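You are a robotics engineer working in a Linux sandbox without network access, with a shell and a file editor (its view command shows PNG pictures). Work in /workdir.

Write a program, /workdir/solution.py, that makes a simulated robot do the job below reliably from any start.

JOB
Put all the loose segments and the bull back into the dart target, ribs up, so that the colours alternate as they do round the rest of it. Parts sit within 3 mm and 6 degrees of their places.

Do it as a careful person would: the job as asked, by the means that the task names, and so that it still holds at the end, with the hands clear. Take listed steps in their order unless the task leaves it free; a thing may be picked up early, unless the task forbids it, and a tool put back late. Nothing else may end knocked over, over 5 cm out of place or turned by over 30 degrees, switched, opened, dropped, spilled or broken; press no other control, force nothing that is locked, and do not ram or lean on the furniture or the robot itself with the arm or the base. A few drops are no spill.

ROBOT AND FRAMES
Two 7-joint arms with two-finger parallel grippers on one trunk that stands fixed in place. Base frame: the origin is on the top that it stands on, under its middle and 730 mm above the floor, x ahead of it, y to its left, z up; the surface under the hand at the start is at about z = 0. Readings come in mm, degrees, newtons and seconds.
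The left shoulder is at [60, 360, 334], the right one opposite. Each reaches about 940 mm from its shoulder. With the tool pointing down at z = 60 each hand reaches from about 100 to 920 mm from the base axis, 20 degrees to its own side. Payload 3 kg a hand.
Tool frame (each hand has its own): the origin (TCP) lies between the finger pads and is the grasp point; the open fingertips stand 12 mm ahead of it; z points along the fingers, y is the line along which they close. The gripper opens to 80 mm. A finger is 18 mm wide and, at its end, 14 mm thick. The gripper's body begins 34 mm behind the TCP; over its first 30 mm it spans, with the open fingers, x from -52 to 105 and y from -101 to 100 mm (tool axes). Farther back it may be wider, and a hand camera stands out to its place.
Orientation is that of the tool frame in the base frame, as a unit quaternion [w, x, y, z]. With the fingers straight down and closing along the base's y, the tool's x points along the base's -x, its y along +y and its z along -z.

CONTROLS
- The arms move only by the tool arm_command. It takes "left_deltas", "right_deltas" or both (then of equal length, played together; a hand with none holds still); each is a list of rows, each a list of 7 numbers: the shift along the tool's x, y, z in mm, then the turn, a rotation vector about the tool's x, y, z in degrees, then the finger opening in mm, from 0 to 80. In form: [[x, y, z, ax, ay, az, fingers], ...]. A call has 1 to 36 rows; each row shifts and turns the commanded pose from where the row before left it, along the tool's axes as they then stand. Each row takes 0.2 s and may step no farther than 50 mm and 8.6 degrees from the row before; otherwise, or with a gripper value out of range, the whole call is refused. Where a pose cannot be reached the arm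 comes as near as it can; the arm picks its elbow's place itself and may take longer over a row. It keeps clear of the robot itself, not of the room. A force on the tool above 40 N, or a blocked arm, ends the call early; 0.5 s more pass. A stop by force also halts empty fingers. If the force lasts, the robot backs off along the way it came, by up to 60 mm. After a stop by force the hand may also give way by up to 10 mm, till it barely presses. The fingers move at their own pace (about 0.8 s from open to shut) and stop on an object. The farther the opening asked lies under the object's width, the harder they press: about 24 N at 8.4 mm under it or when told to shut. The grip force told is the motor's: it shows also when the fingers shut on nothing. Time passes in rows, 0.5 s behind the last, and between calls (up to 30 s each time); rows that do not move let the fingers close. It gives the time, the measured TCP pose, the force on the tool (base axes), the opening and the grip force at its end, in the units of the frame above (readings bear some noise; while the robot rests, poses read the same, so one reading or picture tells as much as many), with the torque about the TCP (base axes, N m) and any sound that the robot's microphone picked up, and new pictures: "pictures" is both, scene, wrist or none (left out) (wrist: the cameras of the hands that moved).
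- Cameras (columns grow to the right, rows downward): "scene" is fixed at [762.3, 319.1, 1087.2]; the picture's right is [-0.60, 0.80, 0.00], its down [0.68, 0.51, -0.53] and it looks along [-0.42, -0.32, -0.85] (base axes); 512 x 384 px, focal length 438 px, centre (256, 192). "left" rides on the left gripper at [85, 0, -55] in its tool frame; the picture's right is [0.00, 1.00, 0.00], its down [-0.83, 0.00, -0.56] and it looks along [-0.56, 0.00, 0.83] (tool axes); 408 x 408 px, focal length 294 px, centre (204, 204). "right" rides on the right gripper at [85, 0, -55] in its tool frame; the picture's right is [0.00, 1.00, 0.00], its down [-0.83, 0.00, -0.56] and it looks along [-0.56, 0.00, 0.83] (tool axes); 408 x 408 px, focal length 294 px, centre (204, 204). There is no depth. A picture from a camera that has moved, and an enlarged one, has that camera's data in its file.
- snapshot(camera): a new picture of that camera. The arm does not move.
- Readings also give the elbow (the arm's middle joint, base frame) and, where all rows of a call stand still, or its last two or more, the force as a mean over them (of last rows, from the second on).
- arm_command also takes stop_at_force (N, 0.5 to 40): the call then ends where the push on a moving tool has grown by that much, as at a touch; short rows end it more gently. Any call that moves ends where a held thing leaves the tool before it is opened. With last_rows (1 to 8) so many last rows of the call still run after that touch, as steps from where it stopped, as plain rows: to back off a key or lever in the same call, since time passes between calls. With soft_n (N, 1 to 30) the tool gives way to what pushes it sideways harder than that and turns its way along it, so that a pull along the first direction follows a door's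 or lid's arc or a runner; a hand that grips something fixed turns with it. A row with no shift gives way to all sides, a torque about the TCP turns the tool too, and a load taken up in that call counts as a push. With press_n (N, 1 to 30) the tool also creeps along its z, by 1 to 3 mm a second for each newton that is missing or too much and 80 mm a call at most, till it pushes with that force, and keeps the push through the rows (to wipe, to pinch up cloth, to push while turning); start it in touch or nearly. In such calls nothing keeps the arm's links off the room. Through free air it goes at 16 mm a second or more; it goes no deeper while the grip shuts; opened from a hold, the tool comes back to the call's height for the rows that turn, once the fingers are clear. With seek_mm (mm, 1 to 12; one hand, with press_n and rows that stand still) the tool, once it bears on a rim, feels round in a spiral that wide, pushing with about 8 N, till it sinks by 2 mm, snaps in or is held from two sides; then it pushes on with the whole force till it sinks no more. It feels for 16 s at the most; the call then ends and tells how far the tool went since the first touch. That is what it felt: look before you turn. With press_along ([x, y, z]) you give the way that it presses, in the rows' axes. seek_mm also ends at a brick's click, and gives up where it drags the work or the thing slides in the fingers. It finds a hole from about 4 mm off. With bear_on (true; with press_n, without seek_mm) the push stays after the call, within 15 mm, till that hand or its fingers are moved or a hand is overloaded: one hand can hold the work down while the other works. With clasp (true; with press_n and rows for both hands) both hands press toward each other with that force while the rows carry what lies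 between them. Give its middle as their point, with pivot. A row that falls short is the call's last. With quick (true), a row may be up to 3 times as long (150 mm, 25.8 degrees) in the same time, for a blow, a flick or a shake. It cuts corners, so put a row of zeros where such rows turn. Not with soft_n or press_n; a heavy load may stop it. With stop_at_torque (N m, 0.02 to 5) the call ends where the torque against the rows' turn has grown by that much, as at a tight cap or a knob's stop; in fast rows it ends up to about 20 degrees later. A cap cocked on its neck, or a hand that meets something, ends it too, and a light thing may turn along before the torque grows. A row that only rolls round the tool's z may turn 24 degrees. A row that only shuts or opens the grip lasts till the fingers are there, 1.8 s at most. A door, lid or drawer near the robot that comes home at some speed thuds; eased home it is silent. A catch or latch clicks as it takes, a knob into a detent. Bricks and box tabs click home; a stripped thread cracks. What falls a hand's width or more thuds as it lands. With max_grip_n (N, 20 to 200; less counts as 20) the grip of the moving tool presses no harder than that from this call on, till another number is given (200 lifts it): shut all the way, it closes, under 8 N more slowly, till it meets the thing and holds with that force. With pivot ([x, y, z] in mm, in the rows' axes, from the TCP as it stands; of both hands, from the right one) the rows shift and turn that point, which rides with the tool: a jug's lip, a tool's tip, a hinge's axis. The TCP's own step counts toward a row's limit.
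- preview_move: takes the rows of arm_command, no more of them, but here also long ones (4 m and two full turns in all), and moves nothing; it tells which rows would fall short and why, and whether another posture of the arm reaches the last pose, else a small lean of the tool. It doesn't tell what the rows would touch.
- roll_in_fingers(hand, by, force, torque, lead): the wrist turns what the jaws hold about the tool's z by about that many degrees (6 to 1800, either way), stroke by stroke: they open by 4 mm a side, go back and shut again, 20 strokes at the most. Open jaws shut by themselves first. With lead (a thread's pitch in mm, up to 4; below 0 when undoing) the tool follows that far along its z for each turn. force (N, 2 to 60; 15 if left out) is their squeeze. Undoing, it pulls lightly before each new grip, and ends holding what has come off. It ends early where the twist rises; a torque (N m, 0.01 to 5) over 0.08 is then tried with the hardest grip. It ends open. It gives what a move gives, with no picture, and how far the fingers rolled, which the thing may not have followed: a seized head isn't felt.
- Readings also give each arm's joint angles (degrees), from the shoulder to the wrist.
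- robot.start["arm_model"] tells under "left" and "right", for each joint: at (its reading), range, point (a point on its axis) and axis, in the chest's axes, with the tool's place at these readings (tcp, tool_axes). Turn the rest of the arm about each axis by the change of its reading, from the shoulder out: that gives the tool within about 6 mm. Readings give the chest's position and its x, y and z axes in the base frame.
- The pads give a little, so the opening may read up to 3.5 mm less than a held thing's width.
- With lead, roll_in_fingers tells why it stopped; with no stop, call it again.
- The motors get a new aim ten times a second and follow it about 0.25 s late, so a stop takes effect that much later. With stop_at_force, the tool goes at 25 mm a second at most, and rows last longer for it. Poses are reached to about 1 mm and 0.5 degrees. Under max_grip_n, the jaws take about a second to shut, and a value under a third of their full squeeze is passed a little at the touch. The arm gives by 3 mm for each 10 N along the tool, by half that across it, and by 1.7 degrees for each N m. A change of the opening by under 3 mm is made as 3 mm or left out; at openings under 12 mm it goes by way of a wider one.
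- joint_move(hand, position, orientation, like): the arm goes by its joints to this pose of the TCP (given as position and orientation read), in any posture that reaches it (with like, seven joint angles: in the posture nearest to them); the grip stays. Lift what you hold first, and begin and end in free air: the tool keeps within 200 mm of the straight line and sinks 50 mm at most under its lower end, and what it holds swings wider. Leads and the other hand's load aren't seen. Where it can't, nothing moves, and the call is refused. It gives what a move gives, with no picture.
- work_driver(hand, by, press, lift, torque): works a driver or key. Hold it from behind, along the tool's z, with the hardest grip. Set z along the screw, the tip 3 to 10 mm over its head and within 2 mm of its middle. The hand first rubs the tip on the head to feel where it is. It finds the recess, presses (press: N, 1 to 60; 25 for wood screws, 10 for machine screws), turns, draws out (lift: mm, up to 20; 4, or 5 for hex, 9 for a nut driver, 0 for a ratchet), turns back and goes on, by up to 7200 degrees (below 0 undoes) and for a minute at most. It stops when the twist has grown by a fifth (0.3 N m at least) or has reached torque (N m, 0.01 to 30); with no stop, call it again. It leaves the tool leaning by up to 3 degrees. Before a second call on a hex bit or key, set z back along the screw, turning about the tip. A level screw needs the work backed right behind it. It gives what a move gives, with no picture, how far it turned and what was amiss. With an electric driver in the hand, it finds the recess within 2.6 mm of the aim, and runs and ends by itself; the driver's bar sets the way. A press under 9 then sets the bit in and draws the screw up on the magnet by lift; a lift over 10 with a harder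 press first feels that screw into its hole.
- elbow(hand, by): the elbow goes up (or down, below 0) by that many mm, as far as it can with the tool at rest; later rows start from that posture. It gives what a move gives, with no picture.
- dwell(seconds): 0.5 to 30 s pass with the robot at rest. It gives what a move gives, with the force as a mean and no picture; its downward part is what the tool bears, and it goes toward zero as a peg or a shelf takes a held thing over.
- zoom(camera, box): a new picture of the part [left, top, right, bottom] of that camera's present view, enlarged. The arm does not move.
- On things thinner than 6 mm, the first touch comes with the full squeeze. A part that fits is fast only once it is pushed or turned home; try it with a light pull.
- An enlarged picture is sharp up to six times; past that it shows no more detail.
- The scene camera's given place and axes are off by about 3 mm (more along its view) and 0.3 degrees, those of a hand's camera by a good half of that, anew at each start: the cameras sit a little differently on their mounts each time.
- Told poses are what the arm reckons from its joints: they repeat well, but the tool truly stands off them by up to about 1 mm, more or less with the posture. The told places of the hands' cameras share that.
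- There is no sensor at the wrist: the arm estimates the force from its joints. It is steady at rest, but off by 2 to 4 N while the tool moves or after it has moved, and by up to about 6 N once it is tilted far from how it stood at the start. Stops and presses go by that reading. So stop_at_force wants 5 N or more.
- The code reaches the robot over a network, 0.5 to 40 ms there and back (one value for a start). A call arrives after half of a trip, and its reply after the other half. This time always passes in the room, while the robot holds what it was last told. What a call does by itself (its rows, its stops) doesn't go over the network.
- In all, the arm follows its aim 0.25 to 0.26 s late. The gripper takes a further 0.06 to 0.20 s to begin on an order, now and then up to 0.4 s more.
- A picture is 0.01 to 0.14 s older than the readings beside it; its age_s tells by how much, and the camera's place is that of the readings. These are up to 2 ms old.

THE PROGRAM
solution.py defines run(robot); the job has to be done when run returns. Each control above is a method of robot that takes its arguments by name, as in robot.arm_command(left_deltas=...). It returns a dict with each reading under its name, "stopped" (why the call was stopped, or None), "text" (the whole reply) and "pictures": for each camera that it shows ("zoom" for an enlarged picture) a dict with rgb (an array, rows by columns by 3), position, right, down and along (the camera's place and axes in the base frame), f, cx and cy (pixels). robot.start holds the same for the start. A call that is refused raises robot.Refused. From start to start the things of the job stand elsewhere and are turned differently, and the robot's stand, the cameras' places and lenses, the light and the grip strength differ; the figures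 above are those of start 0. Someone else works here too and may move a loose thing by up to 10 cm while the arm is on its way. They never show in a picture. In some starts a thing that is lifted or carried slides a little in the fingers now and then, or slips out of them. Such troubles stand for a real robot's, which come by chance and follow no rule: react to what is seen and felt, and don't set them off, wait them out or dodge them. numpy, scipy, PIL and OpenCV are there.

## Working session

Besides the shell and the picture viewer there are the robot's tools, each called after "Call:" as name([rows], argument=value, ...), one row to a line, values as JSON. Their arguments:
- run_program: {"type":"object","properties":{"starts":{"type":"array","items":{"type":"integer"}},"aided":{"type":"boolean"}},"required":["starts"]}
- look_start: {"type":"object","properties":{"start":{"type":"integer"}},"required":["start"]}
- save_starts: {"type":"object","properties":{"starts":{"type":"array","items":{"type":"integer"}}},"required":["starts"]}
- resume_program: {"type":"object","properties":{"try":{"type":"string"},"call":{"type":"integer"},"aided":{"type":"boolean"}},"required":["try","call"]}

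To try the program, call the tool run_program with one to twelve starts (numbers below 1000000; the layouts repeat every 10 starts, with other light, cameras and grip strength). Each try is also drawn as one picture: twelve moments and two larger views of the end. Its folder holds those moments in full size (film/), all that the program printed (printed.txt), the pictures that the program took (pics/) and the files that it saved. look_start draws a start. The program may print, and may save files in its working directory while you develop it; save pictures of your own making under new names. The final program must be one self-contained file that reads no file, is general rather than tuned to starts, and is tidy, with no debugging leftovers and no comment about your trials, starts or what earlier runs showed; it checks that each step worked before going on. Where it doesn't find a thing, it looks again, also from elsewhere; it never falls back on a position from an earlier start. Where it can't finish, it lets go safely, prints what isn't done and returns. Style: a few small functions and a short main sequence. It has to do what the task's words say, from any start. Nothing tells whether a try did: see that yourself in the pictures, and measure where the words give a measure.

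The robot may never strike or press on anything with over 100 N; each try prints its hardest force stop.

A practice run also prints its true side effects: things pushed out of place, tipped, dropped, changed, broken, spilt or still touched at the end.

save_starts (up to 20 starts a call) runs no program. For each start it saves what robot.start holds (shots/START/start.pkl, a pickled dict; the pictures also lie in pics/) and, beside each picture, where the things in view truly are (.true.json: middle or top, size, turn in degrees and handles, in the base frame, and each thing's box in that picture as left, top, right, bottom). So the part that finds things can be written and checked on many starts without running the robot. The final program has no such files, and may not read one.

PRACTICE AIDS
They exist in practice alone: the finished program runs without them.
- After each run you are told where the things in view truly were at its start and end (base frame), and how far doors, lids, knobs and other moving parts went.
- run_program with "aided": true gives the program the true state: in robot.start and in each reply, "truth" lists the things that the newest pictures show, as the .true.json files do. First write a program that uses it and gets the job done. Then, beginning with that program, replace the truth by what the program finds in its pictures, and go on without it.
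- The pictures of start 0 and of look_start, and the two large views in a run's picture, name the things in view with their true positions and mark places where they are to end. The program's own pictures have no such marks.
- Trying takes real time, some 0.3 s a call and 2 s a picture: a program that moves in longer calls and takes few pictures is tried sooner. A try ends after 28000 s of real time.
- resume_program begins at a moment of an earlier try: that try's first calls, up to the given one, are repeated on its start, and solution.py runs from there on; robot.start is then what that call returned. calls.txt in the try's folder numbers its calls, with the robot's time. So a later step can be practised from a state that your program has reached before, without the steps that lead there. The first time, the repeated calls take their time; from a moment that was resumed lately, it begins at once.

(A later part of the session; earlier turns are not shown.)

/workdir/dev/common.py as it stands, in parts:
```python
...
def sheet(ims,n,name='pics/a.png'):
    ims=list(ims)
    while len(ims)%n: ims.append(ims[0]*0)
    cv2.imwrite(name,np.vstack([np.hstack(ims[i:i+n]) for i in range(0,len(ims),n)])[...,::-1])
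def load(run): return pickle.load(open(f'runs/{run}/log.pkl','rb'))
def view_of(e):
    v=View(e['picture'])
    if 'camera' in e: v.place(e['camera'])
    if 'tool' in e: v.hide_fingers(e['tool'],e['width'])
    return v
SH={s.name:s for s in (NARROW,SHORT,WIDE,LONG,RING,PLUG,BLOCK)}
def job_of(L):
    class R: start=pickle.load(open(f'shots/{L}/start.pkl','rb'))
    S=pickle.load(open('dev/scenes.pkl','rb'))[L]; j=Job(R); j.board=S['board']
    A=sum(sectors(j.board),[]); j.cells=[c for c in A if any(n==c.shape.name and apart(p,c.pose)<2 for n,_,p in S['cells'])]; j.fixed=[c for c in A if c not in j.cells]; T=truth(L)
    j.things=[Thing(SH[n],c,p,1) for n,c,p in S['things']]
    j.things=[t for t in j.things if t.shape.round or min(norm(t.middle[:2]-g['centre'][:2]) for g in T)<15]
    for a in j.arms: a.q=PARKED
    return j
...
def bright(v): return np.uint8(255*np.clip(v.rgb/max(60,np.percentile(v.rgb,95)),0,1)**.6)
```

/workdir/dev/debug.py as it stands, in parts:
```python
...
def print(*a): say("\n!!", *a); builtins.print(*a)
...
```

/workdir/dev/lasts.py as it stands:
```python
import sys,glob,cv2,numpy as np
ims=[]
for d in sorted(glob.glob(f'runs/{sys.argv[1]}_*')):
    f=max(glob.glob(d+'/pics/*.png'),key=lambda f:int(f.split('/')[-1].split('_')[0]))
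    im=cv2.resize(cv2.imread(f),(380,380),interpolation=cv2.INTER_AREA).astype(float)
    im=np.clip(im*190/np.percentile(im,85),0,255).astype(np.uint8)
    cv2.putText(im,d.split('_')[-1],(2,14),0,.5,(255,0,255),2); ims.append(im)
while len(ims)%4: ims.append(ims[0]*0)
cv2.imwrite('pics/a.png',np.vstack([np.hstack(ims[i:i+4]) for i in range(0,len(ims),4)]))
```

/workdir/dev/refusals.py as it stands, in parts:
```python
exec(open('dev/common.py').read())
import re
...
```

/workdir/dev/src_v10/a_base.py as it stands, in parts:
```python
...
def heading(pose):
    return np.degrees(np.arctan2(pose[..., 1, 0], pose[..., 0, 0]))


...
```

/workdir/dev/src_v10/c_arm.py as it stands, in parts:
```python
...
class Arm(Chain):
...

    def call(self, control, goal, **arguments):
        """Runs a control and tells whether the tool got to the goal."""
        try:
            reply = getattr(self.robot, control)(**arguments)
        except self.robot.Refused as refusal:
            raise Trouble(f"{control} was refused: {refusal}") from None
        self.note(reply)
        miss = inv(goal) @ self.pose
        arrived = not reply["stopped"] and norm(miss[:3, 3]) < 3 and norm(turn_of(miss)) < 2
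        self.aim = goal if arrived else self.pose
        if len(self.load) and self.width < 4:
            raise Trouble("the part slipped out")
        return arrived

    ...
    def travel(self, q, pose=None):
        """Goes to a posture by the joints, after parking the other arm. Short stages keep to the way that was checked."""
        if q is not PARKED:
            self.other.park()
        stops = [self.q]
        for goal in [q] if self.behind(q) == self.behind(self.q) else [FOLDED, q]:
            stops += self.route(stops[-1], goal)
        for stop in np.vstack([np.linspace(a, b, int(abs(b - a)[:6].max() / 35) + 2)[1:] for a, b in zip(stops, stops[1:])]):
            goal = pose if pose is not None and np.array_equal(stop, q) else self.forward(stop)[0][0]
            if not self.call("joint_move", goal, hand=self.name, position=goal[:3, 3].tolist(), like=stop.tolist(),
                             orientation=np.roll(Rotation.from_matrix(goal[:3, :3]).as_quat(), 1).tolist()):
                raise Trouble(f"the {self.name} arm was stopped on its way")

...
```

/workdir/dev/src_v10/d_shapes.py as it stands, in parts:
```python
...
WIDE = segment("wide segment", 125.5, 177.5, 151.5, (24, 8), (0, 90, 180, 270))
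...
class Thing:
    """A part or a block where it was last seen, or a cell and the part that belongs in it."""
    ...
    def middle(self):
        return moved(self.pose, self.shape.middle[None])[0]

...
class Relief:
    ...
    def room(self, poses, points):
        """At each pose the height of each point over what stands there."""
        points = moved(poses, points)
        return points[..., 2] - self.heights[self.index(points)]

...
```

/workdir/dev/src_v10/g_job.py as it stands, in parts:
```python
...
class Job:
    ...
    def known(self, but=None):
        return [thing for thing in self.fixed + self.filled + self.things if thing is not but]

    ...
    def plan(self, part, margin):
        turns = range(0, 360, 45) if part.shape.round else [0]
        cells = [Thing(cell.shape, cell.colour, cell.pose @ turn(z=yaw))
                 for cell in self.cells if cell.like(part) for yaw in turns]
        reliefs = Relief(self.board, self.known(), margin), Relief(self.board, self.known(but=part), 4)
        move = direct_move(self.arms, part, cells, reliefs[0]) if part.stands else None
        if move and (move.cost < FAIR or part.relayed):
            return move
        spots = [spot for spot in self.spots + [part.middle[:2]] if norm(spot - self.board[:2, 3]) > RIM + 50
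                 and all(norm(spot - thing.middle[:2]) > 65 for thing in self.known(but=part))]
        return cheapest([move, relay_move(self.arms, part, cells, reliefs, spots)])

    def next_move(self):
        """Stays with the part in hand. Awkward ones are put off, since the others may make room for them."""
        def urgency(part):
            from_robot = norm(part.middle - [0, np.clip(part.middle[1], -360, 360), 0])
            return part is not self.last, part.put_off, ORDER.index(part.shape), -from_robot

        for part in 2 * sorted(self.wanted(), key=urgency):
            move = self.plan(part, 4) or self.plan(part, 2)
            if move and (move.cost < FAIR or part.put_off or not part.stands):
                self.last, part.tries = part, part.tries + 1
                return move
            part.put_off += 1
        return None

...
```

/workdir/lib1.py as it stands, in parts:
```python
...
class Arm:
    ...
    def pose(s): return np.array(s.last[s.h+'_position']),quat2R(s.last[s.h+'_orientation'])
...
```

```bash
cd /workdir && cp dev/final_v9.py solution.py; grep -n "" runs/043_start125/dev.txt | awk 'NR>1' | grep -A12 -B1 "bull ring" | cut -c1-330 | head -70; echo; tail -6 runs/043_start118/dev.txt | cut -c1-250; tail -8 runs/043_start118/calls_dev.txt | cut -c1-280; python dev/lasts.py 043
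```

```text
42:[v63 t549 c317] red long ring segment at 343, -214 r y90 l-13>-13 w8/20 c2.2 -> [164.8 190.7]  refit [-0.  -1.7 -0.1] .75 .15 .46 .15 T-1.0 w7.2 | P [-0.4 -0.4  0.4 -0.   1.   0. ] | P [-0.4  1.1  0.6  0.   0.4 -0.9] | B [-1.  -2.5  0.6] 0.73 T0.9 T6.6
43:[v66 t598 c344] green bull ring at 254, -254 l y90 l-13>-13 w42/54 c1.4 -> [350.6 162.1]  refit [2.  2.5 2.8] .75 T-0.9 w40.1 | P [-0.1 -0.5  0.8  1.   0.1  0.1] | P [-0.1  1.2  0.8 -0.4  0.2  0. ] | B [ 0.4 -1.4  0.5] 0.56 T31.2 | P [-0.2  2.   1.1  3.3  0.3  0. ] | B [ 0.1 -1.5  0.1] 0.54 T31.0
44:!! green bull ring at 256, -252: the part doesn't go into its cell
45: T5.6
46:  search green bull ring at 256, -249 c 376 v 70
47:   locate 5 views 0.96
48:   inspect [ 255.9 -248.9   22. ] True v 76 [ 256.5 -248.8   13. ] x,z [ -0.5 -10.    0. ] [ 0.  0. 10.]
49:[v76 t686 c398] green bull ring at 256, -249 l y90 l-13>-13 w42/54 c1.4 -> [350.6 162.1]  refit [-0.9  2.7 -0.7] .81 T0.2 w40.9 | P [ 0.  -2.1 -0.1  0.9  0.1 -0. ] | P [ 0.   1.   1.2 -1.2 -0.  -0. ] | B [ 0.2 -1.3  0.5] 0.57 T27.2 | P SLID [ 0.1  5.7  2.9  9.7  0.2 -0.1] | B [ 0.3 -1.5  0.2] 0.56 T28.8
50:!! green bull ring at 259, -248: the part doesn't go into its cell
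51: T7.0
52:  search green bull ring at 262, -248 c 428 v 80
53:   locate 5 views 0.95
54:   inspect [ 257.3 -249.5   22. ] True v 86 [ 258.6 -249.    13. ] x,z [10.   0.8  0. ] [ 0.  0. 10.]
55:[v86 t766 c449] green bull ring at 259, -249 l y315 l-13>-13 w42/54 c1.4 -> [350.6 162.1]  refit [ 2.  -0.1  1.6] .84 T0.5 w41.0 | P [-0.2  0.2 -0.6 -0.8 -0.8  0. ] | P [ 0.8 -0.7  1.1  0.6  0.5  0. ] | B [ 0.2 -1.7  0.3] 0.56 T27.2 | P SLID [ 4.  -4.2  3.3 -6.6 -6.9  0. ] | B [ 0.  -1.6  0.3] 0.56 T26.0
56:!! green bull ring at 261, -249: the part doesn't go into its cell
57: T6.3
58:  search green bull ring at 263, -251 c 480 v 90
59:   locate 5 views 0.95
60:   inspect [ 260.2 -251.9   22. ] True v 96 [ 261.6 -251.3   13. ] x,z [10.   0.5  0. ] [ 0.  0. 10.]
61:[v96 t844 c501] green bull ring at 262, -251 l y135 l13>13 w42/54 c1.4 -> [350.6 162.1]  refit [ 0.6  1.3 -3.7] .84 T0.3 w40.8 | P [-0.1  0.1 -0.7  1.1  1.1  0. ] | P [-0.4  0.4  0.7  0.3  0.2 -0.1] | B [-0.6 -0.6  0.5] 0.77 T27.1 | P SLID [  4.1  -4.9   2.  -14.1 -13.2   0.2] | B [-0.9 -0.7  0.6] 0.82 T19.5
62:!! green bull ring at 262, -250: the part doesn't go into its cell
63: T10.2
64:  search green bull ring at 264, -251 c 530 v 100
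65:   locate 5 views 0.96
66:   inspect [ 265.  -265.1   22. ] True v 106 [ 266.2 -264.6   13. ] x,z [10. -1.  0.] [ 0.  0. 10.]
67:[v106 t929 c551] green bull ring at 266, -265 l y180 l13>13 w42/54 c1.4 -> [350.6 162.1]  refit [ 0.6  1.  -3.3] .78 T0.6 w40.4 | P [-0.5  0.1 -0.7 -0.1 -0.8 -0. ] | P [-0.4 -0.1  0.6  0.2 -0.3 -0.2] | B [-0.6 -0.6  0.6] 0.76 T0.1 T6.0
68:[v109 t973 c574] green short ring segment at 462, -186 r y90 l0>0 w8/20 c0.0 -> [247.9 213.9]  refit [ 0.3 -0.5 -0.6] .79 .16 .50 .23 T0.6 w7.2 | P [ 0.   0.4  0.   0.1 -0.  -0.7] | P [-0.7  0.9  1.   0.   0.  -1.1] | B [-1.4 -2.2  0.3] 0.72 T1.6 T6.2
69:[v112 t1013 c600] green short ring segment at 280, 477 l y180 l38>38 w35/48 c7.2 -> [ 432.1 -139.3] RELAY refit [ 1.  -1.4  0.3] .90 .33 .45 .20 T0.1 w33.9 T2.8 refit [-0.2  0.4 -0.8] .80 .26 .35 .29
70:[v114 t1061 c623] green short ring segment at 432, -139 r y90 l0>0 w8/20 c0.0 -> [237.1 143.6]  refit [ 0.1 -1.6 -0.1] .91 .17 .54 .21 T0.5 w7.2 | P [ 0.   0.2  0.3  0.4  0.1 -0.5] | P SLID [-0.2  0.8 -3.4 -0.  -0.2 -1.2] | B [-0.9 -2.8  0.6] 0.67 T1.2 T6.3
71:[v117 t1111 c652] red short ring segment at 254, 403 l y359 l42>42 w20/33 c9.5 -> [ 430.7 -139.4] RELAY refit [-1.  -0.6 -3.1] .87 .29 .36 .40 T1.1 w19.1 T3.4 refit [ 0.8 -0.8  0.2] .88 .25 .37 .22
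72:[v119 t1159 c673] red short ring segment at 430, -138 r y90 l0>0 w8/20 c0.0 -> [237.  179.6]  refit [ 0.1  2.2 -0.4] .89 .22 .59 .21 T0.4 w7.2 | P [-0.2  0.4  0.1 -0.   0.4 -0.3] | P [ 0.2  0.8  0.5  0.1 -0.2 -0.3] | B [-1.1 -2.2  0.5] 0.71 T1.0 T6.4
73:[v122 t1204 c702] red short ring segment at 120, 11 r y180 l47>46 w20/33 c9.7 -> [ 430.7 -139.4] RELAY refit [-0.  -0.3  0.2] .90 .32 .49 .27 T-0.1 w19.1 T2.9 refit [-2.1 -0.5 -0.3] .68 .29 .44 .32
74:[v124 t1243 c719] red short ring segment at 429, -141 r y90 l0>0 w8/20 c0.0 -> [248.3 109.4]  refit [-0.1  0.3 -0.1] .88 .27 .56 .31 T-0.2 w7.2 | P [-0.1  0.   0.4  0.3  0.2 -0.4] | P [-0.2  0.9 -2.6  0.   0.3 -1.1] | B [-0.6 -2.4  0.7] 0.67 T0.9 T6.3
75:[v127 t1278 c742] red bull plug at 278, 538 l y225 l26>26 w16/28 c2.8 -> [350.6 162.1]  refit [0.6 0.2 2.3] .87 T0.4 w14.5 | P [ 0.2  0.4  1.1  0.9 -0.7 -0.1] | P [-0.6 -0.6  1.5 -0.1  0.3 -0. ] | B [-0.1 -0.5  0.7] 0.68 T16.5 SEEK [-1.2  0.2  2.5] T6.2
76:[v130 t1322 c770] black wide segment at 367, 28 r y90 l3>2 w52/65 c2.7 -> [ 430.7 -139.4] RELAY T0.1
77:!! black wide segment at 367, 28: the fingers don't hold the part
78:
79:  search black wide segment at 367, 28 c 783 v 130

[v72 t943 c571] red long ring segment at 537, 174 l y180 l0>0 w20/32 c0.0 -> [213.4 -62.4]  refit [-0.2 -0.1 -0.2] .72 .10 .34 .08 T0.3 w19.1 | P [-0.2  0.   0.7  0.  -0.3 -0.3] | P [-0.5 -0.  -0.   0.   0.3 -0.1] | B [1.7 0.4 0.2] 0.72 T0.5 T6.2
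[v75 t986 c594] red short ring segment at 177, -284 l y360 l-26>-26 w20/36 c11.1 -> [537.7 174.8] RELAY refit [ 1.4 -1.7  0.1] .91 .18 .45 .18 T0.6 w19.1 T3.9 refit [-0.9 -1.1  1.4] .86 .24 .43 .27
[v77 t1030 c614] red short ring segment at 536, 174 l y270 l0>0 w8/20 c0.0 -> [285.6 -73.1]  refit [-0.8 -0.6  0.4] .85 .17 .58 .15 T0.1 w6.9 | P [-0.1  0.7  0.1  0.   0.1  0.4] | P [ 0.  -0.9  0.6 -0.3 -0.2  0.2] | B [1.5 0.9 0.5] 0.63 T0.2 T6.1
!! the right arm was stopped on its way

wall 739 cpu 129 robot 1080
637 1068.7 l arm_command {'stop_at_force': 5} goal [287.1 -71.1  40.  136.8 117.    0. ] miss [0.4 0.2 6.1] 0.3 q [ 60.4  23.2   1.5 138.5  -2.6  18.3 -34.7] F [0.6, -0.9, 0.4] w 0.0 stopped in row 3 (left hand): the force on the tool changed by as much
638 1069.8 l arm_command {} goal [287.1 -71.1  85.  136.8 117.    0. ] miss [0.1 0.1 0.6] 0.4 q [ 58.8  17.    3.1 139.6  -1.3  23.5 -35.9] F [1.2, -0.9, -2.5] w 0.0 
639 1072.1 l joint_move {} goal [465.9  89.1 265.6  89.6 150.7  10.8] miss [-0.4 -1.2 -0.1] 0.1 q [ 46.7  -6.9 -11.  138.1 -12.2  45.6 -17.4] F [0.5, 0.5, -1.1] w 0.0 
640 1073.5 l joint_move {} goal [488.1 346.9 399.1  29.3 171.9  11. ] miss [-0.6 -0.7 -0. ] 0.4 q [ 38.5 -31.2 -29.2 136.5 -23.6  67.9   1.4] F [1.8, 1.1, -0.4] w 0.0 
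641 1074.9 l joint_move {} goal [358.9 580.2 425.2 -34.3 176.5  -0.7] miss [-0.8 -0.1  0.5] 0.4 q [ 25.4 -53.4 -43.9 135.3 -33.1  88.5  18. ] F [2.4, 0.5, -1.3] w 0.0 
642 1077.2 r joint_move {} goal [ 463.9 -358.   454.8    6.9 -167.2   16.4] miss [-0.7 -0.8  0. ] 0.2 q [ 29.8 -21.7 -20.1 119.9 -16.3  94.4   8.1] F [0.9, -0.8, 1.5] w 80.0 
643 1078.8 r joint_move {} goal [ 429.8  -64.6  336.9   50.4 -138.4   15.4] miss [-1.3 -0.  -0.1] 0.3 q [ 43.2   8.9  -4.5 104.4  -0.3 100.9  -1.3] F [-0.8, -0.9, 3.0] w 80.0 
645 1080.5 r joint_move {} goal [ 461.  -358.9  458.2    7.1 -167.2   15.8] miss [-1.2 -2.8 -0.2] 0.2 q [ 35.6 -23.4 -25.  120.  -17.9  95.4   9.1] F [2.1, 1.4, 1.1] w 80.0 
```

View /workdir/pics/a.png

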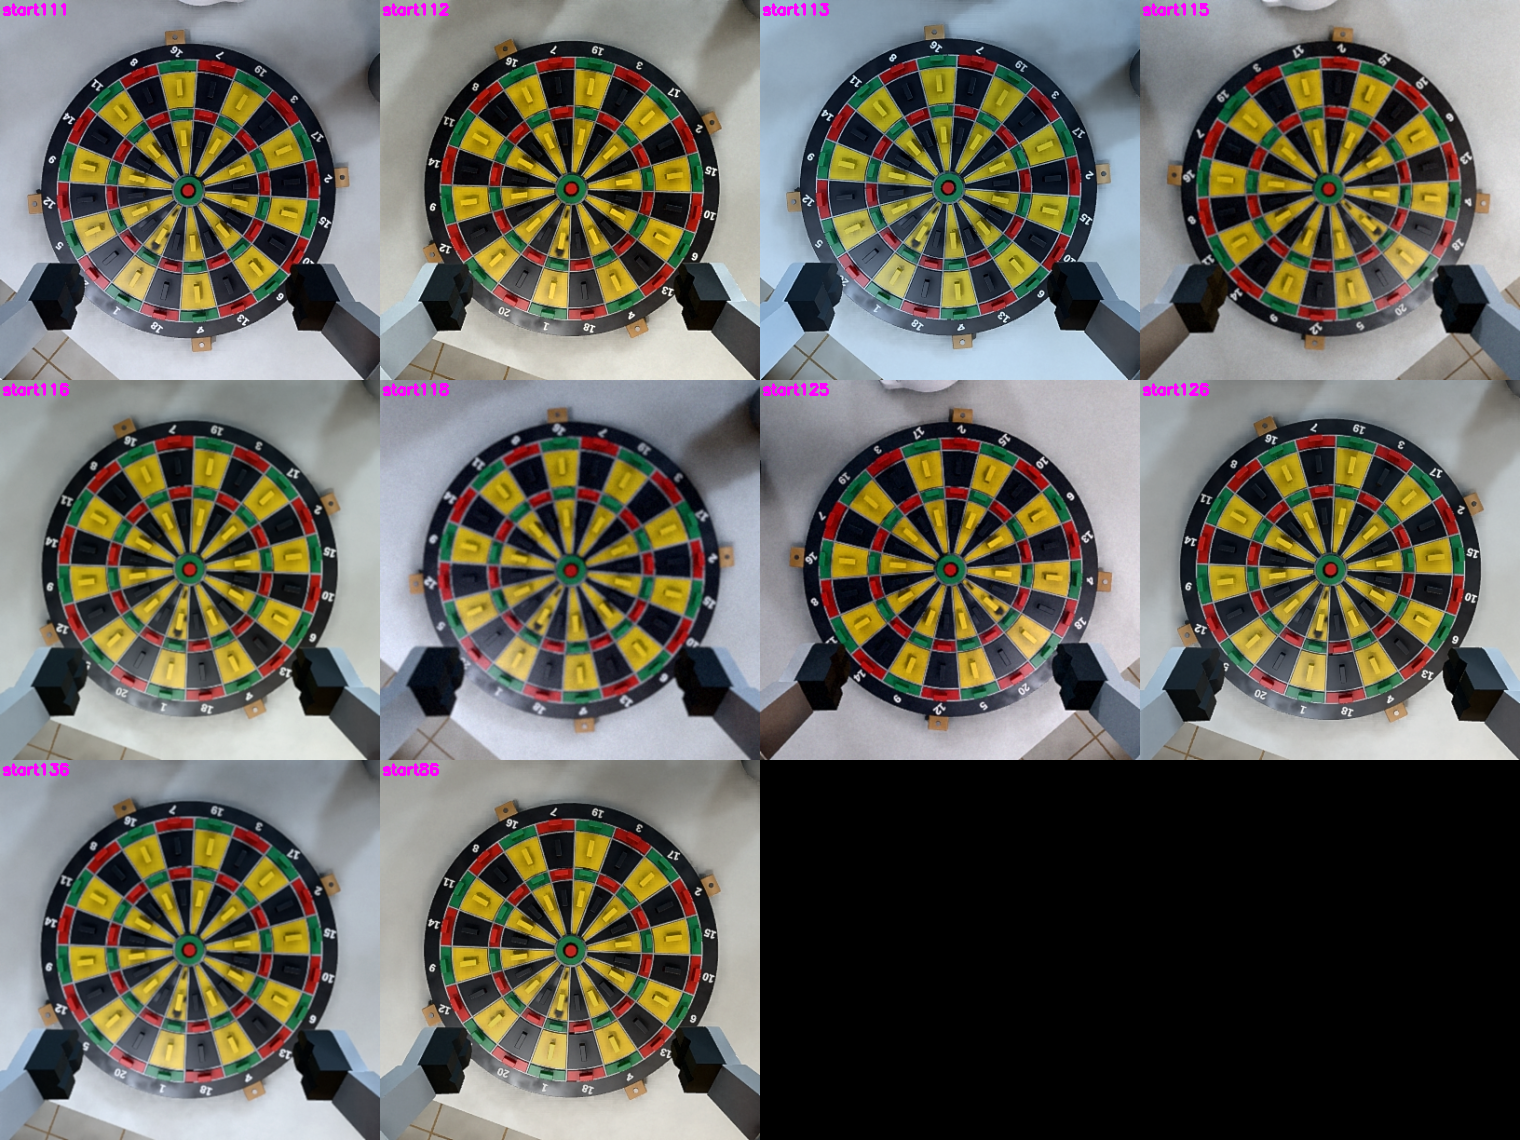

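```bash
cd /workdir && sed -n '1,41p;76,120p' runs/043_start125/dev.txt | cut -c1-230; python - <<'E'
exec(open('dev/common.py').read())
L=load('043_start125')
ims=[]
for n in (68,69,78,79,88,89,98,99):
    v=view_of(L[n]); im=bright(v).copy(); cv2.putText(im,str(n),(2,16),0,.6,(255,0,255),2); ims.append(im)
sheet(ims,4)
E
```

```text
board [350.6 162.1   0.    0.    0.    9.2] 18
survey 10 views 18 parts 4 blocks []

[v10 t54 c36] black wide segment at 480, -79 r y90 l0>0 w24/36 c0.0 -> [200.9 185.2]  refit [ 0.5 -0.2 -0.3] .85 .35 .36 .43 T0.8
!! black wide segment at 480, -78: the fingers don't hold the part

  search black wide segment at 480, -78 c 47 v 11
   locate 5 views -0.32
   inspect [501.6 -20.7  22. ] False v 17  x,z [4.5 9.  0. ] [ 0.  0. 10.]
   locate 5 views 0.98
   inspect [479.8 -78.9  22. ] True v 22 [ 431.9 -139.4   13. ] x,z [4.9 8.7 0. ] [ 0.  0. 10.]
[v22 t120 c76] black wide segment at 432, -139 r y180 l0>0 w8/20 c0.0 -> [200.9 185.2]  refit [ 0.2 -0.1  0.2] .83 .30 .37 .41 T0.5 w7.2 | P [-0.8 -0.   0.7  0.   0.4 -0.1]
    STOP 139 call 85 stopped (right hand): the held thing left the tool; the commanded pose is now the measured one [360.   40.8  81.1] 0.0

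!! black wide segment at 432, -139: the part slipped out

  search black wide segment at 360, 41 c 89 v 24
   locate 5 views 0.68
   inspect [359.3  42.4  22. ] True v 30 [367.2  27.5  45.9] x,z [-3.9  9.2  0. ] [ 0.1  0.  10. ]
[v30 t174 c108] yellow narrow segment at 464, 470 l y270 l26>26 w24/36 c2.7 -> [275.1 149.8]  refit [ 1.6  0.8 -0.1] .93 .11 .31 .07 T1.0 w23.1 | P [-0.4  0.3 -0.1  0.5 -0.1  0. ]
    STOP 219 call 118 stopped (left hand): the held thing left the tool; the commanded pose is now the measured one [461.2 401.7  82.9] 0.0

!! yellow narrow segment at 465, 468: the part slipped out

  search yellow narrow segment at 460, 402 c 122 v 32
   locate 5 views 0.94
   inspect [458.1 436.5  22. ] True v 38 [459.9 443.8  13. ] x,z [-1.7 -9.9  0. ] [ 0.  0. 10.]
[v38 t242 c135] yellow narrow segment at 458, 432 l y90 l-21>-21 w24/36 c4.2 -> [275.1 149.8]  refit [-0.1  1.1 -0.2] .84 .12 .22 .09 T0.3 w23.1 | P [-0.4 -0.5  0.1 -0.1 -0.1  0.4] | P [0.1 0.7 0.  0.1 0.1 0.2] | B [-0.4 -2.   0.2
[v41 t285 c157] black narrow segment at 350, -220 l y90 l-21>-21 w24/36 c2.2 -> [282.6 127.1]  refit [ 2.   2.9 -0.8] .78 .14 .31 .20 T-0.6 w23.1 | P [-0.5 -1.3 -0.   0.3  0.2 -0.3] | P [ 0.   0.5  0.  -0.1 -0.   0.3] | B [ 0.3 -1
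[v44 t338 c182] black narrow segment at 114, 633 l y270 l26>26 w24/36 c5.3 -> [275.  173.7]  refit [ 1.  -0.4  0.1] .91 .11 .28 .10 T0.8 w23.1 | P [-0.6  0.3  0.   1.  -0.2 -0.2]
    STOP 359 call 196 stopped (left hand): the held thing left the tool; the commanded pose is now the measured one [210.9 589.4  79.9] 0.0

!! black narrow segment at 115, 633: the part slipped out

  search black narrow segment at 211, 589 c 200 v 46
   locate 5 views 0.97
   inspect [191.7 606.4  22. ] True v 52 [182.8 604.9  13. ] x,z [9.8 2.  0. ] [ 0.  0. 10.]
[v52 t387 c219] black narrow segment at 194, 607 l y270 l26>26 w24/36 c5.0 -> [275.  173.7]  refit [-0.5 -0.4 -0. ] .92 .09 .54 .12 T0.5 w23.1 | P [-0.5  0.7 -0.4  1.   0.2 -0. ] | P [ 0.1 -0.4  0.8 -0.3  0.2  0.1] | B [-0.2 -0.8 
[v55 t430 c244] red long ring segment at 410, 543 l y0 l13>13 w20/32 c4.1 -> [183.4  76.1]  refit [-0.6  1.1  0. ] .86 .16 .42 .18 T-0.8 w19.1 | P [-0.9  0.1  1.6  0.   2.6  0. ] | P [ 0.6 -0.3  0.9  0.  -0.7  0.3] | B [-0.4 -0.8 
[v58 t468 c269] green long ring segment at 297, -91 r y90 l0>0 w8/20 c1.3 -> [165.  131.9]  refit [0.3 0.5 0.7] .67 .25 .47 .18 T0.5 w7.2 | P [-0.1  0.3  0.3 -0.   0.5  0.1] | P [-0.   0.7  0.6 -0.  -0.1 -0.3] | B [-0.8 -2.2  0.4]
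[v61 t510 c296] red long ring segment at 210, -165 l y0 l2>2 w58/70 c4.9 -> [ 342.  -213.6] RELAY refit [ 1.3 -2.2  0.5] .74 .17 .36 .23 T0.7 w56.6 T3.7 refit [  1.3   0.6 -10.9] .75 .19 .37 .18
[v130 t1322 c770] black wide segment at 367, 28 r y90 l3>2 w52/65 c2.7 -> [ 430.7 -139.4] RELAY T0.1
!! black wide segment at 367, 28: the fingers don't hold the part

  search black wide segment at 367, 28 c 783 v 130
   locate 5 views 0.64
   inspect [369.8 128.1  22. ] True v 136 [391.9 129.7  43.4] x,z [-7.8  5.5 -3. ] [-2.4  1.8  9.5]
[v136 t1387 c801] black wide segment at 395, 128 r y180 l0>-18 w47/60 c3.9 -> [ 430.7 -139.4] RELAY T-0.1 T-0.1 w47.0 T2.0
  search black wide segment at 431, -139 c 820 v 136
   locate 5 views 0.91
   inspect [ 426.7 -140.9   22. ] True v 142 [ 431.4 -138.8   13. ] x,z [-8.7 -4.8  0. ] [ 0.  0. 10.]
[v142 t1468 c836] black wide segment at 431, -139 r y180 l0>0 w8/20 c0.0 -> [200.9 185.2]  refit [0.1 0.2 0. ] .93 .34 .30 .32 T0.1 w7.2 | P [-0.4  0.   1.  -0.   0.5  0. ] | P [-0.5 -0.   0.2  0.2 -0.5  0. ] | B [-0.4 -2.2  0.1] 
[v145 t1505 c857] yellow wide segment at 159, 512 l y0 l58>58 w8/23 c9.6 -> [ 431.5 -139. ] RELAY refit [-0.9  0.4 -0.3] .87 .43 .35 .45 T0.3 w7.3 T2.4 refit [-0.4 -0.3 -0.1] .91 .40 .35 .41
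[v147 t1552 c879] yellow wide segment at 432, -139 r y0 l0>0 w8/20 c0.0 -> [201.1 137.8]  refit [ 1.7  1.7 -0.1] .93 .35 .28 .39 T0.6 w7.2 | P [ 0.4 -0.1  0.2 -0.2  0.   0. ] | P [ 0.2 -0.1  0.1  0.  -0.2  0.1] | B [-1.5 -2.   0.9
[v150 t1598 c907] yellow wide segment at 181, -298 l y0 l-34>-34 w51/64 c7.3 -> [ 428.4 -141. ] RELAY refit [4.  1.  0.3] .87 .51 .42 .49 T0.8 w51.1 T4.0 refit [-1.1  0.1 -0.1] .87 .46 .38 .46
[v152 t1641 c929] yellow wide segment at 428, -140 r y180 l0>0 w8/20 c0.4 -> [215.3 230.3]  refit [-2.5 -2.3 -0.2] .93 .33 .34 .36 T0.4 w7.2 | P [-0.3 -0.1  0.8 -0.2  0.   0.2] | P [-0.3 -0.2  0.1 -0.2 -0.6 -0.2] | B [-0.6 -2.6  0
[v155 t1688 c958] black wide segment at -21, -215 l y283 l30>30 w41/56 c22.6 -> [ 424.4 -138.4] RELAY
!! black wide segment at -21, -215: the left arm finds no clear way

  search black wide segment at -21, -215 c 963 v 155
   locate 2 views 0.98
   inspect [ -20.  -214.4   22. ] True v 158 [ -21.5 -215.1   13. ] x,z [8.4 5.3 0. ] [ 0.  0. 10.]
[v158 t1728 c973] black wide segment at -21, -215 l y255 l30>30 w54/77 c25.4 -> [ 424.4 -138.4] RELAY refit [ 1.3 -0.6  0.3] .97 .36 .35 .30 T0.3 w53.6
    STOP 1786 call 996 stopped in row 11 (left hand): the held thing left the tool; the commanded pose is now the measured one [ 442.6 -150.5   35.8] 16.7

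!! black wide segment at -19, -215: the part slipped out

  search black wide segment at 425, -138 c 1001 v 159
   locate 5 views 0.91
   inspect [ 418.4 -135.3   22. ] True v 165 [ 420.4 -133.4   13. ] x,z [-4.1 -9.1  0. ] [ 0.  0. 10.]
[v165 t1827 c1021] black wide segment at 420, -134 r y0 l0>0 w8/20 c0.0 -> [215.9  92.8]  refit [-0.1 -0.1 -0.2] .95 .38 .29 .37 T0.8 w7.2 | P [ 0.7 -0.  -0.1 -0.1 -0.1  0. ] | P [ 0.1  0.  -0.1  0.2 -0.4 -0.1] | B [-1.5 -1.9  0.6
[v169 t1880 c1048] yellow narrow segment at 276, 610 l y180 l26>26 w19/33 c6.7 -> [ 420.4 -133.3] RELAY refit [1.3 0.2 0.5] .93 .06 .29 .08 T0.4 w18.7 T3.1 refit [-0.5 -0.4  0.2] .80 .12 .31 .11
[v171 t1922 c1069] yellow narrow segment at 420, -133 r y270 l0>0 w24/36 c0.0 -> [282.3 196.5]  refit [ 1.  -2.   0.1] .87 .08 .31 .09 T0.5 w23.1 | P [-0.5 -0.6 -0.   0.4  0.7  0.2] | P [ 0.  -0.5  0.3 -0.2 -0.1 -0.1] | B [-0.9 -1
[v174 t1969 c1096] green long ring segment at 183, 389 r y270 l-31>-30 w8/23 c13.7 -> [ 412.7 -124.9] RELAY refit [ 0.6 -1.6  0.3] .80 .18 .44 .18 T0.7 w7.2 T3.2 refit [-0.  -0.2  0.3] .77 .13 .45 .15
[v176 t2007 c1118] green long ring segment at 413, -125 r y180 l-13>-13 w20/32 c2.3 -> [182.8 246.8]  refit [-0.   0.8 -0.3] .75 .21 .40 .18 T-0.3 w19.1 | P [ 0.1 -0.   1.2  0.1 -0.4 -0.2] | P [ 0.   0.1 -0.1 -0.1  0.3 -0.1] | B [
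wall 1361 cpu 367 robot 2052
```

View /workdir/pics/a.png

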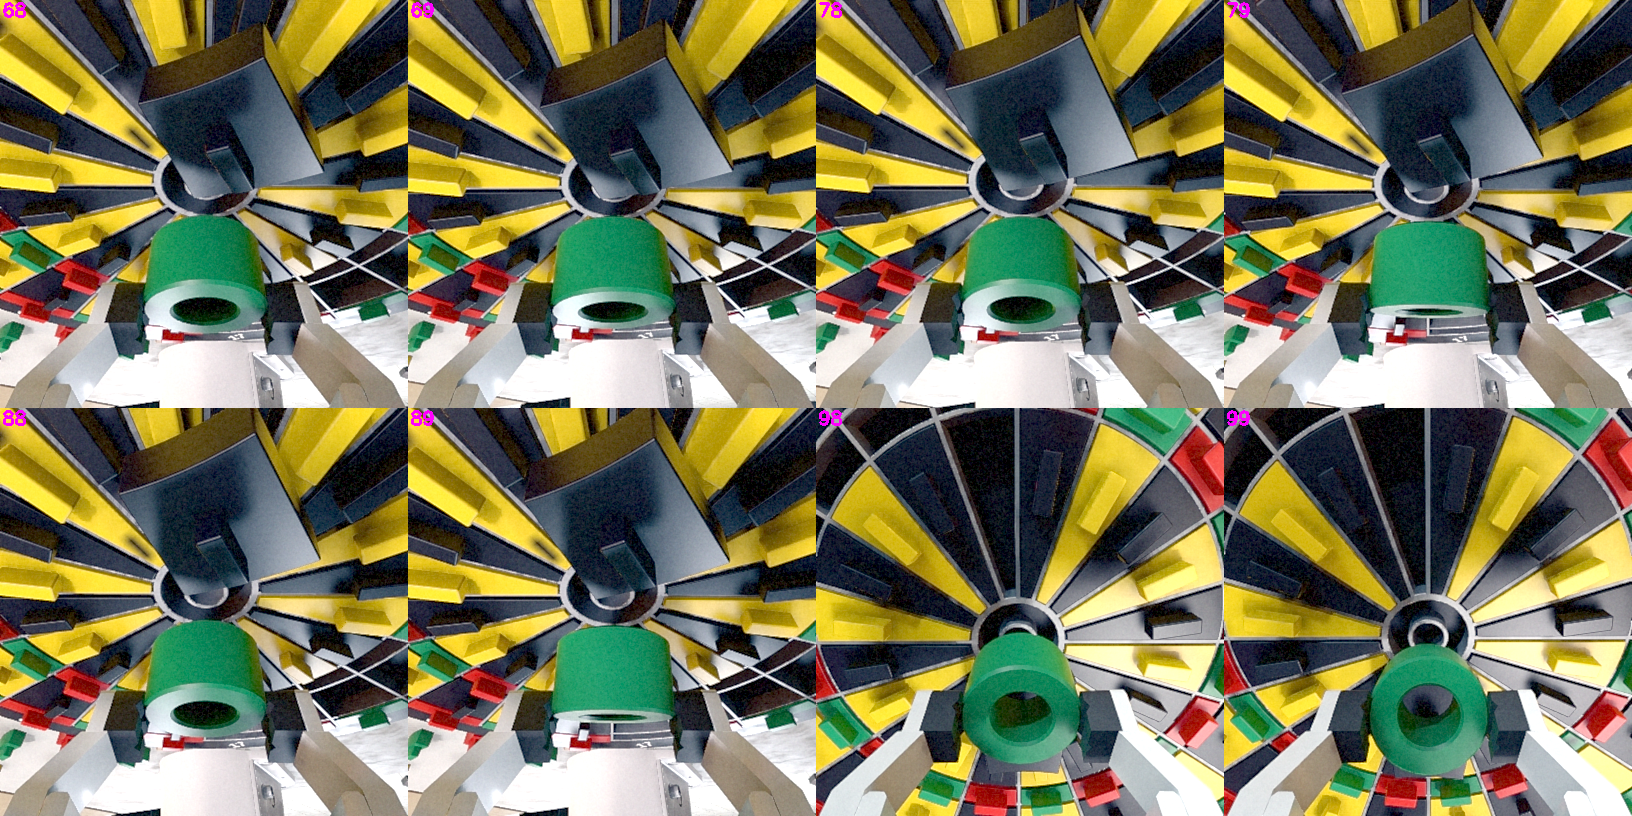

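```bash
cd /workdir && cat > /tmp/why.py <<'E'
exec(open('dev/common.py').read())
L=load('043_start125'); I=L[29]['inspect']
j=job_of(5); j.board=L[0]['board']
mk=lambda k:[Thing(SH[n],c,p) for n,c,p in I['known'][k]]
j.things,j.fixed,j.filled,j.cells=mk('things'),mk('fixed'),mk('filled'),mk('cells')
p=Thing(WIDE,'black',I['pose']); j.things.append(p); j.spots=[np.array([431.9,-139.4])]
print(p.middle,sorted(round(norm(t.middle[:2]-j.spots[0])) for t in j.known(but=p))[:3])
for m in (4,2):
    mv=j.plan(p,m); print(m,mv and (mv.cost,mv.goal.pose[:2,3],heading(mv.goal.pose)))
E
python /tmp/why.py; python - <<'E'
p='/workdir/src/g_job.py'; s=open(p).read()
old='all(norm(spot - thing.middle[:2]) > 65 for thing in self.known(but=part))]'
assert old in s; s=s.replace(old,'all(norm(spot - thing.middle[:2]) > 25 + 10 * margin for thing in self.known(but=part))]')
old='''        """Stays with the part in hand. Awkward ones are put off, since the others may make room for them."""'''
assert old in s; s=s.replace(old,'''        """Stays with the part in hand, and clears fallen ones next. Awkward ones wait till the others have made room."""''')
old='return part is not self.last, part.put_off,'
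assert old in s; s=s.replace(old,'return part is not self.last, part.stands, part.put_off,')
open(p,'w').write(s)
p='/workdir/src/c_arm.py'; s=open(p).read()
old='def call(self, control, goal, **arguments):'
assert old in s; s=s.replace(old,'def call(self, control, goal, within=3, **arguments):')
old='norm(miss[:3, 3]) < 3 and'
assert old in s; s=s.replace(old,'norm(miss[:3, 3]) < within and')
old='''            if not self.call("joint_move", goal, hand=self.name, position=goal[:3, 3].tolist(), like=stop.tolist(),
'''
assert old in s; s=s.replace(old,'''            if not self.call("joint_move", goal, within=6, hand=self.name, position=goal[:3, 3].tolist(), like=stop.tolist(),
''')
open(p,'w').write(s)
E
python /tmp/why.py; awk 'length>126' src/*.py
```

```text
[367.15  27.47  45.86] [56, 120, 128]
4 None
2 None
[367.15  27.47  45.86] [56, 120, 128]
4 None
2 (np.float64(2.5769739577722675), array([ 431.9, -139.4]), np.float64(-90.00000000000001))
```

```bash
cd /workdir && ls && cat build.sh && wc -l src/* && ./build.sh final && cp solution.py dev/final_v11.py && md5sum solution.py && python -c "import ast;ast.parse(open('solution.py').read())" && wc -l solution.py && diff dev/final_v9.py solution.py
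```

```text
build.sh
dev
lib0.py
lib1.py
mont.py
montage.py
pics
runs
shots
solution.py
src
start0
#!/bin/bash
cd /workdir; if [ "$1" = final ]; then cat src/*.py > solution.py; else cat src/*.py dev/debug.py > solution.py; echo "$1" >> solution.py; fi; python -c "import ast;ast.parse(open('/workdir/solution.py').read())"; wc -l solution.py
   83 src/a_base.py
  123 src/b_chain.py
  204 src/c_arm.py
  197 src/d_shapes.py
  355 src/e_vision.py
  163 src/f_plan.py
  312 src/g_job.py
 1437 total
1437 solution.py
2e38a00cb9134f17ec120f4cfe9540f4  solution.py
1437 solution.py
232c232
<     def call(self, control, goal, **arguments):
---
>     def call(self, control, goal, within=3, **arguments):
240c240
<         arrived = not reply["stopped"] and norm(miss[:3, 3]) < 3 and norm(turn_of(miss)) < 2
---
>         arrived = not reply["stopped"] and norm(miss[:3, 3]) < within and norm(turn_of(miss)) < 2
373c373
<             if not self.call("joint_move", goal, hand=self.name, position=goal[:3, 3].tolist(), like=stop.tolist(),
---
>             if not self.call("joint_move", goal, within=6, hand=self.name, position=goal[:3, 3].tolist(), like=stop.tolist(),
991a992,996
>     @property
>     def over_part(self):
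>         """The tool over the part, drawn back a little: it gets nearer to the robot by a slide than by the joints."""
>         return UP @ self.part.pose @ self.grasp.take @ shift(z=-8)
> 
1040c1045
<              + abs(aside) / 5 + abs(tools[:, 2, 0]) * 2 + abs(tools[:, 2, 1]) * 8)
---
>              + (aside / 5) ** 2 + abs(tools[:, 2, 0]) * 2 + abs(tools[:, 2, 1]) * 8)
1275c1280
<                  and all(norm(spot - thing.middle[:2]) > 65 for thing in self.known(but=part))]
---
>                  and all(norm(spot - thing.middle[:2]) > 25 + 10 * margin for thing in self.known(but=part))]
1279c1284
<         """Stays with the part in hand. Awkward ones are put off, since the others may make room for them."""
---
>         """Stays with the part in hand, and clears fallen ones next. Awkward ones wait till the others have made room."""
1282c1287
<             return part is not self.last, part.put_off, ORDER.index(part.shape), -from_robot
---
>             return part is not self.last, part.stands, part.put_off, ORDER.index(part.shape), -from_robot
1298c1303
<         arm.travel(move.postures[0], UP @ planned @ grasp.take)
---
>         arm.travel(move.postures[0], move.over_part)
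1389c1394
<                 arm.travel(move.postures[0], UP @ part.pose @ move.grasp.take)
---
>                 arm.travel(move.postures[0], move.over_part)
```

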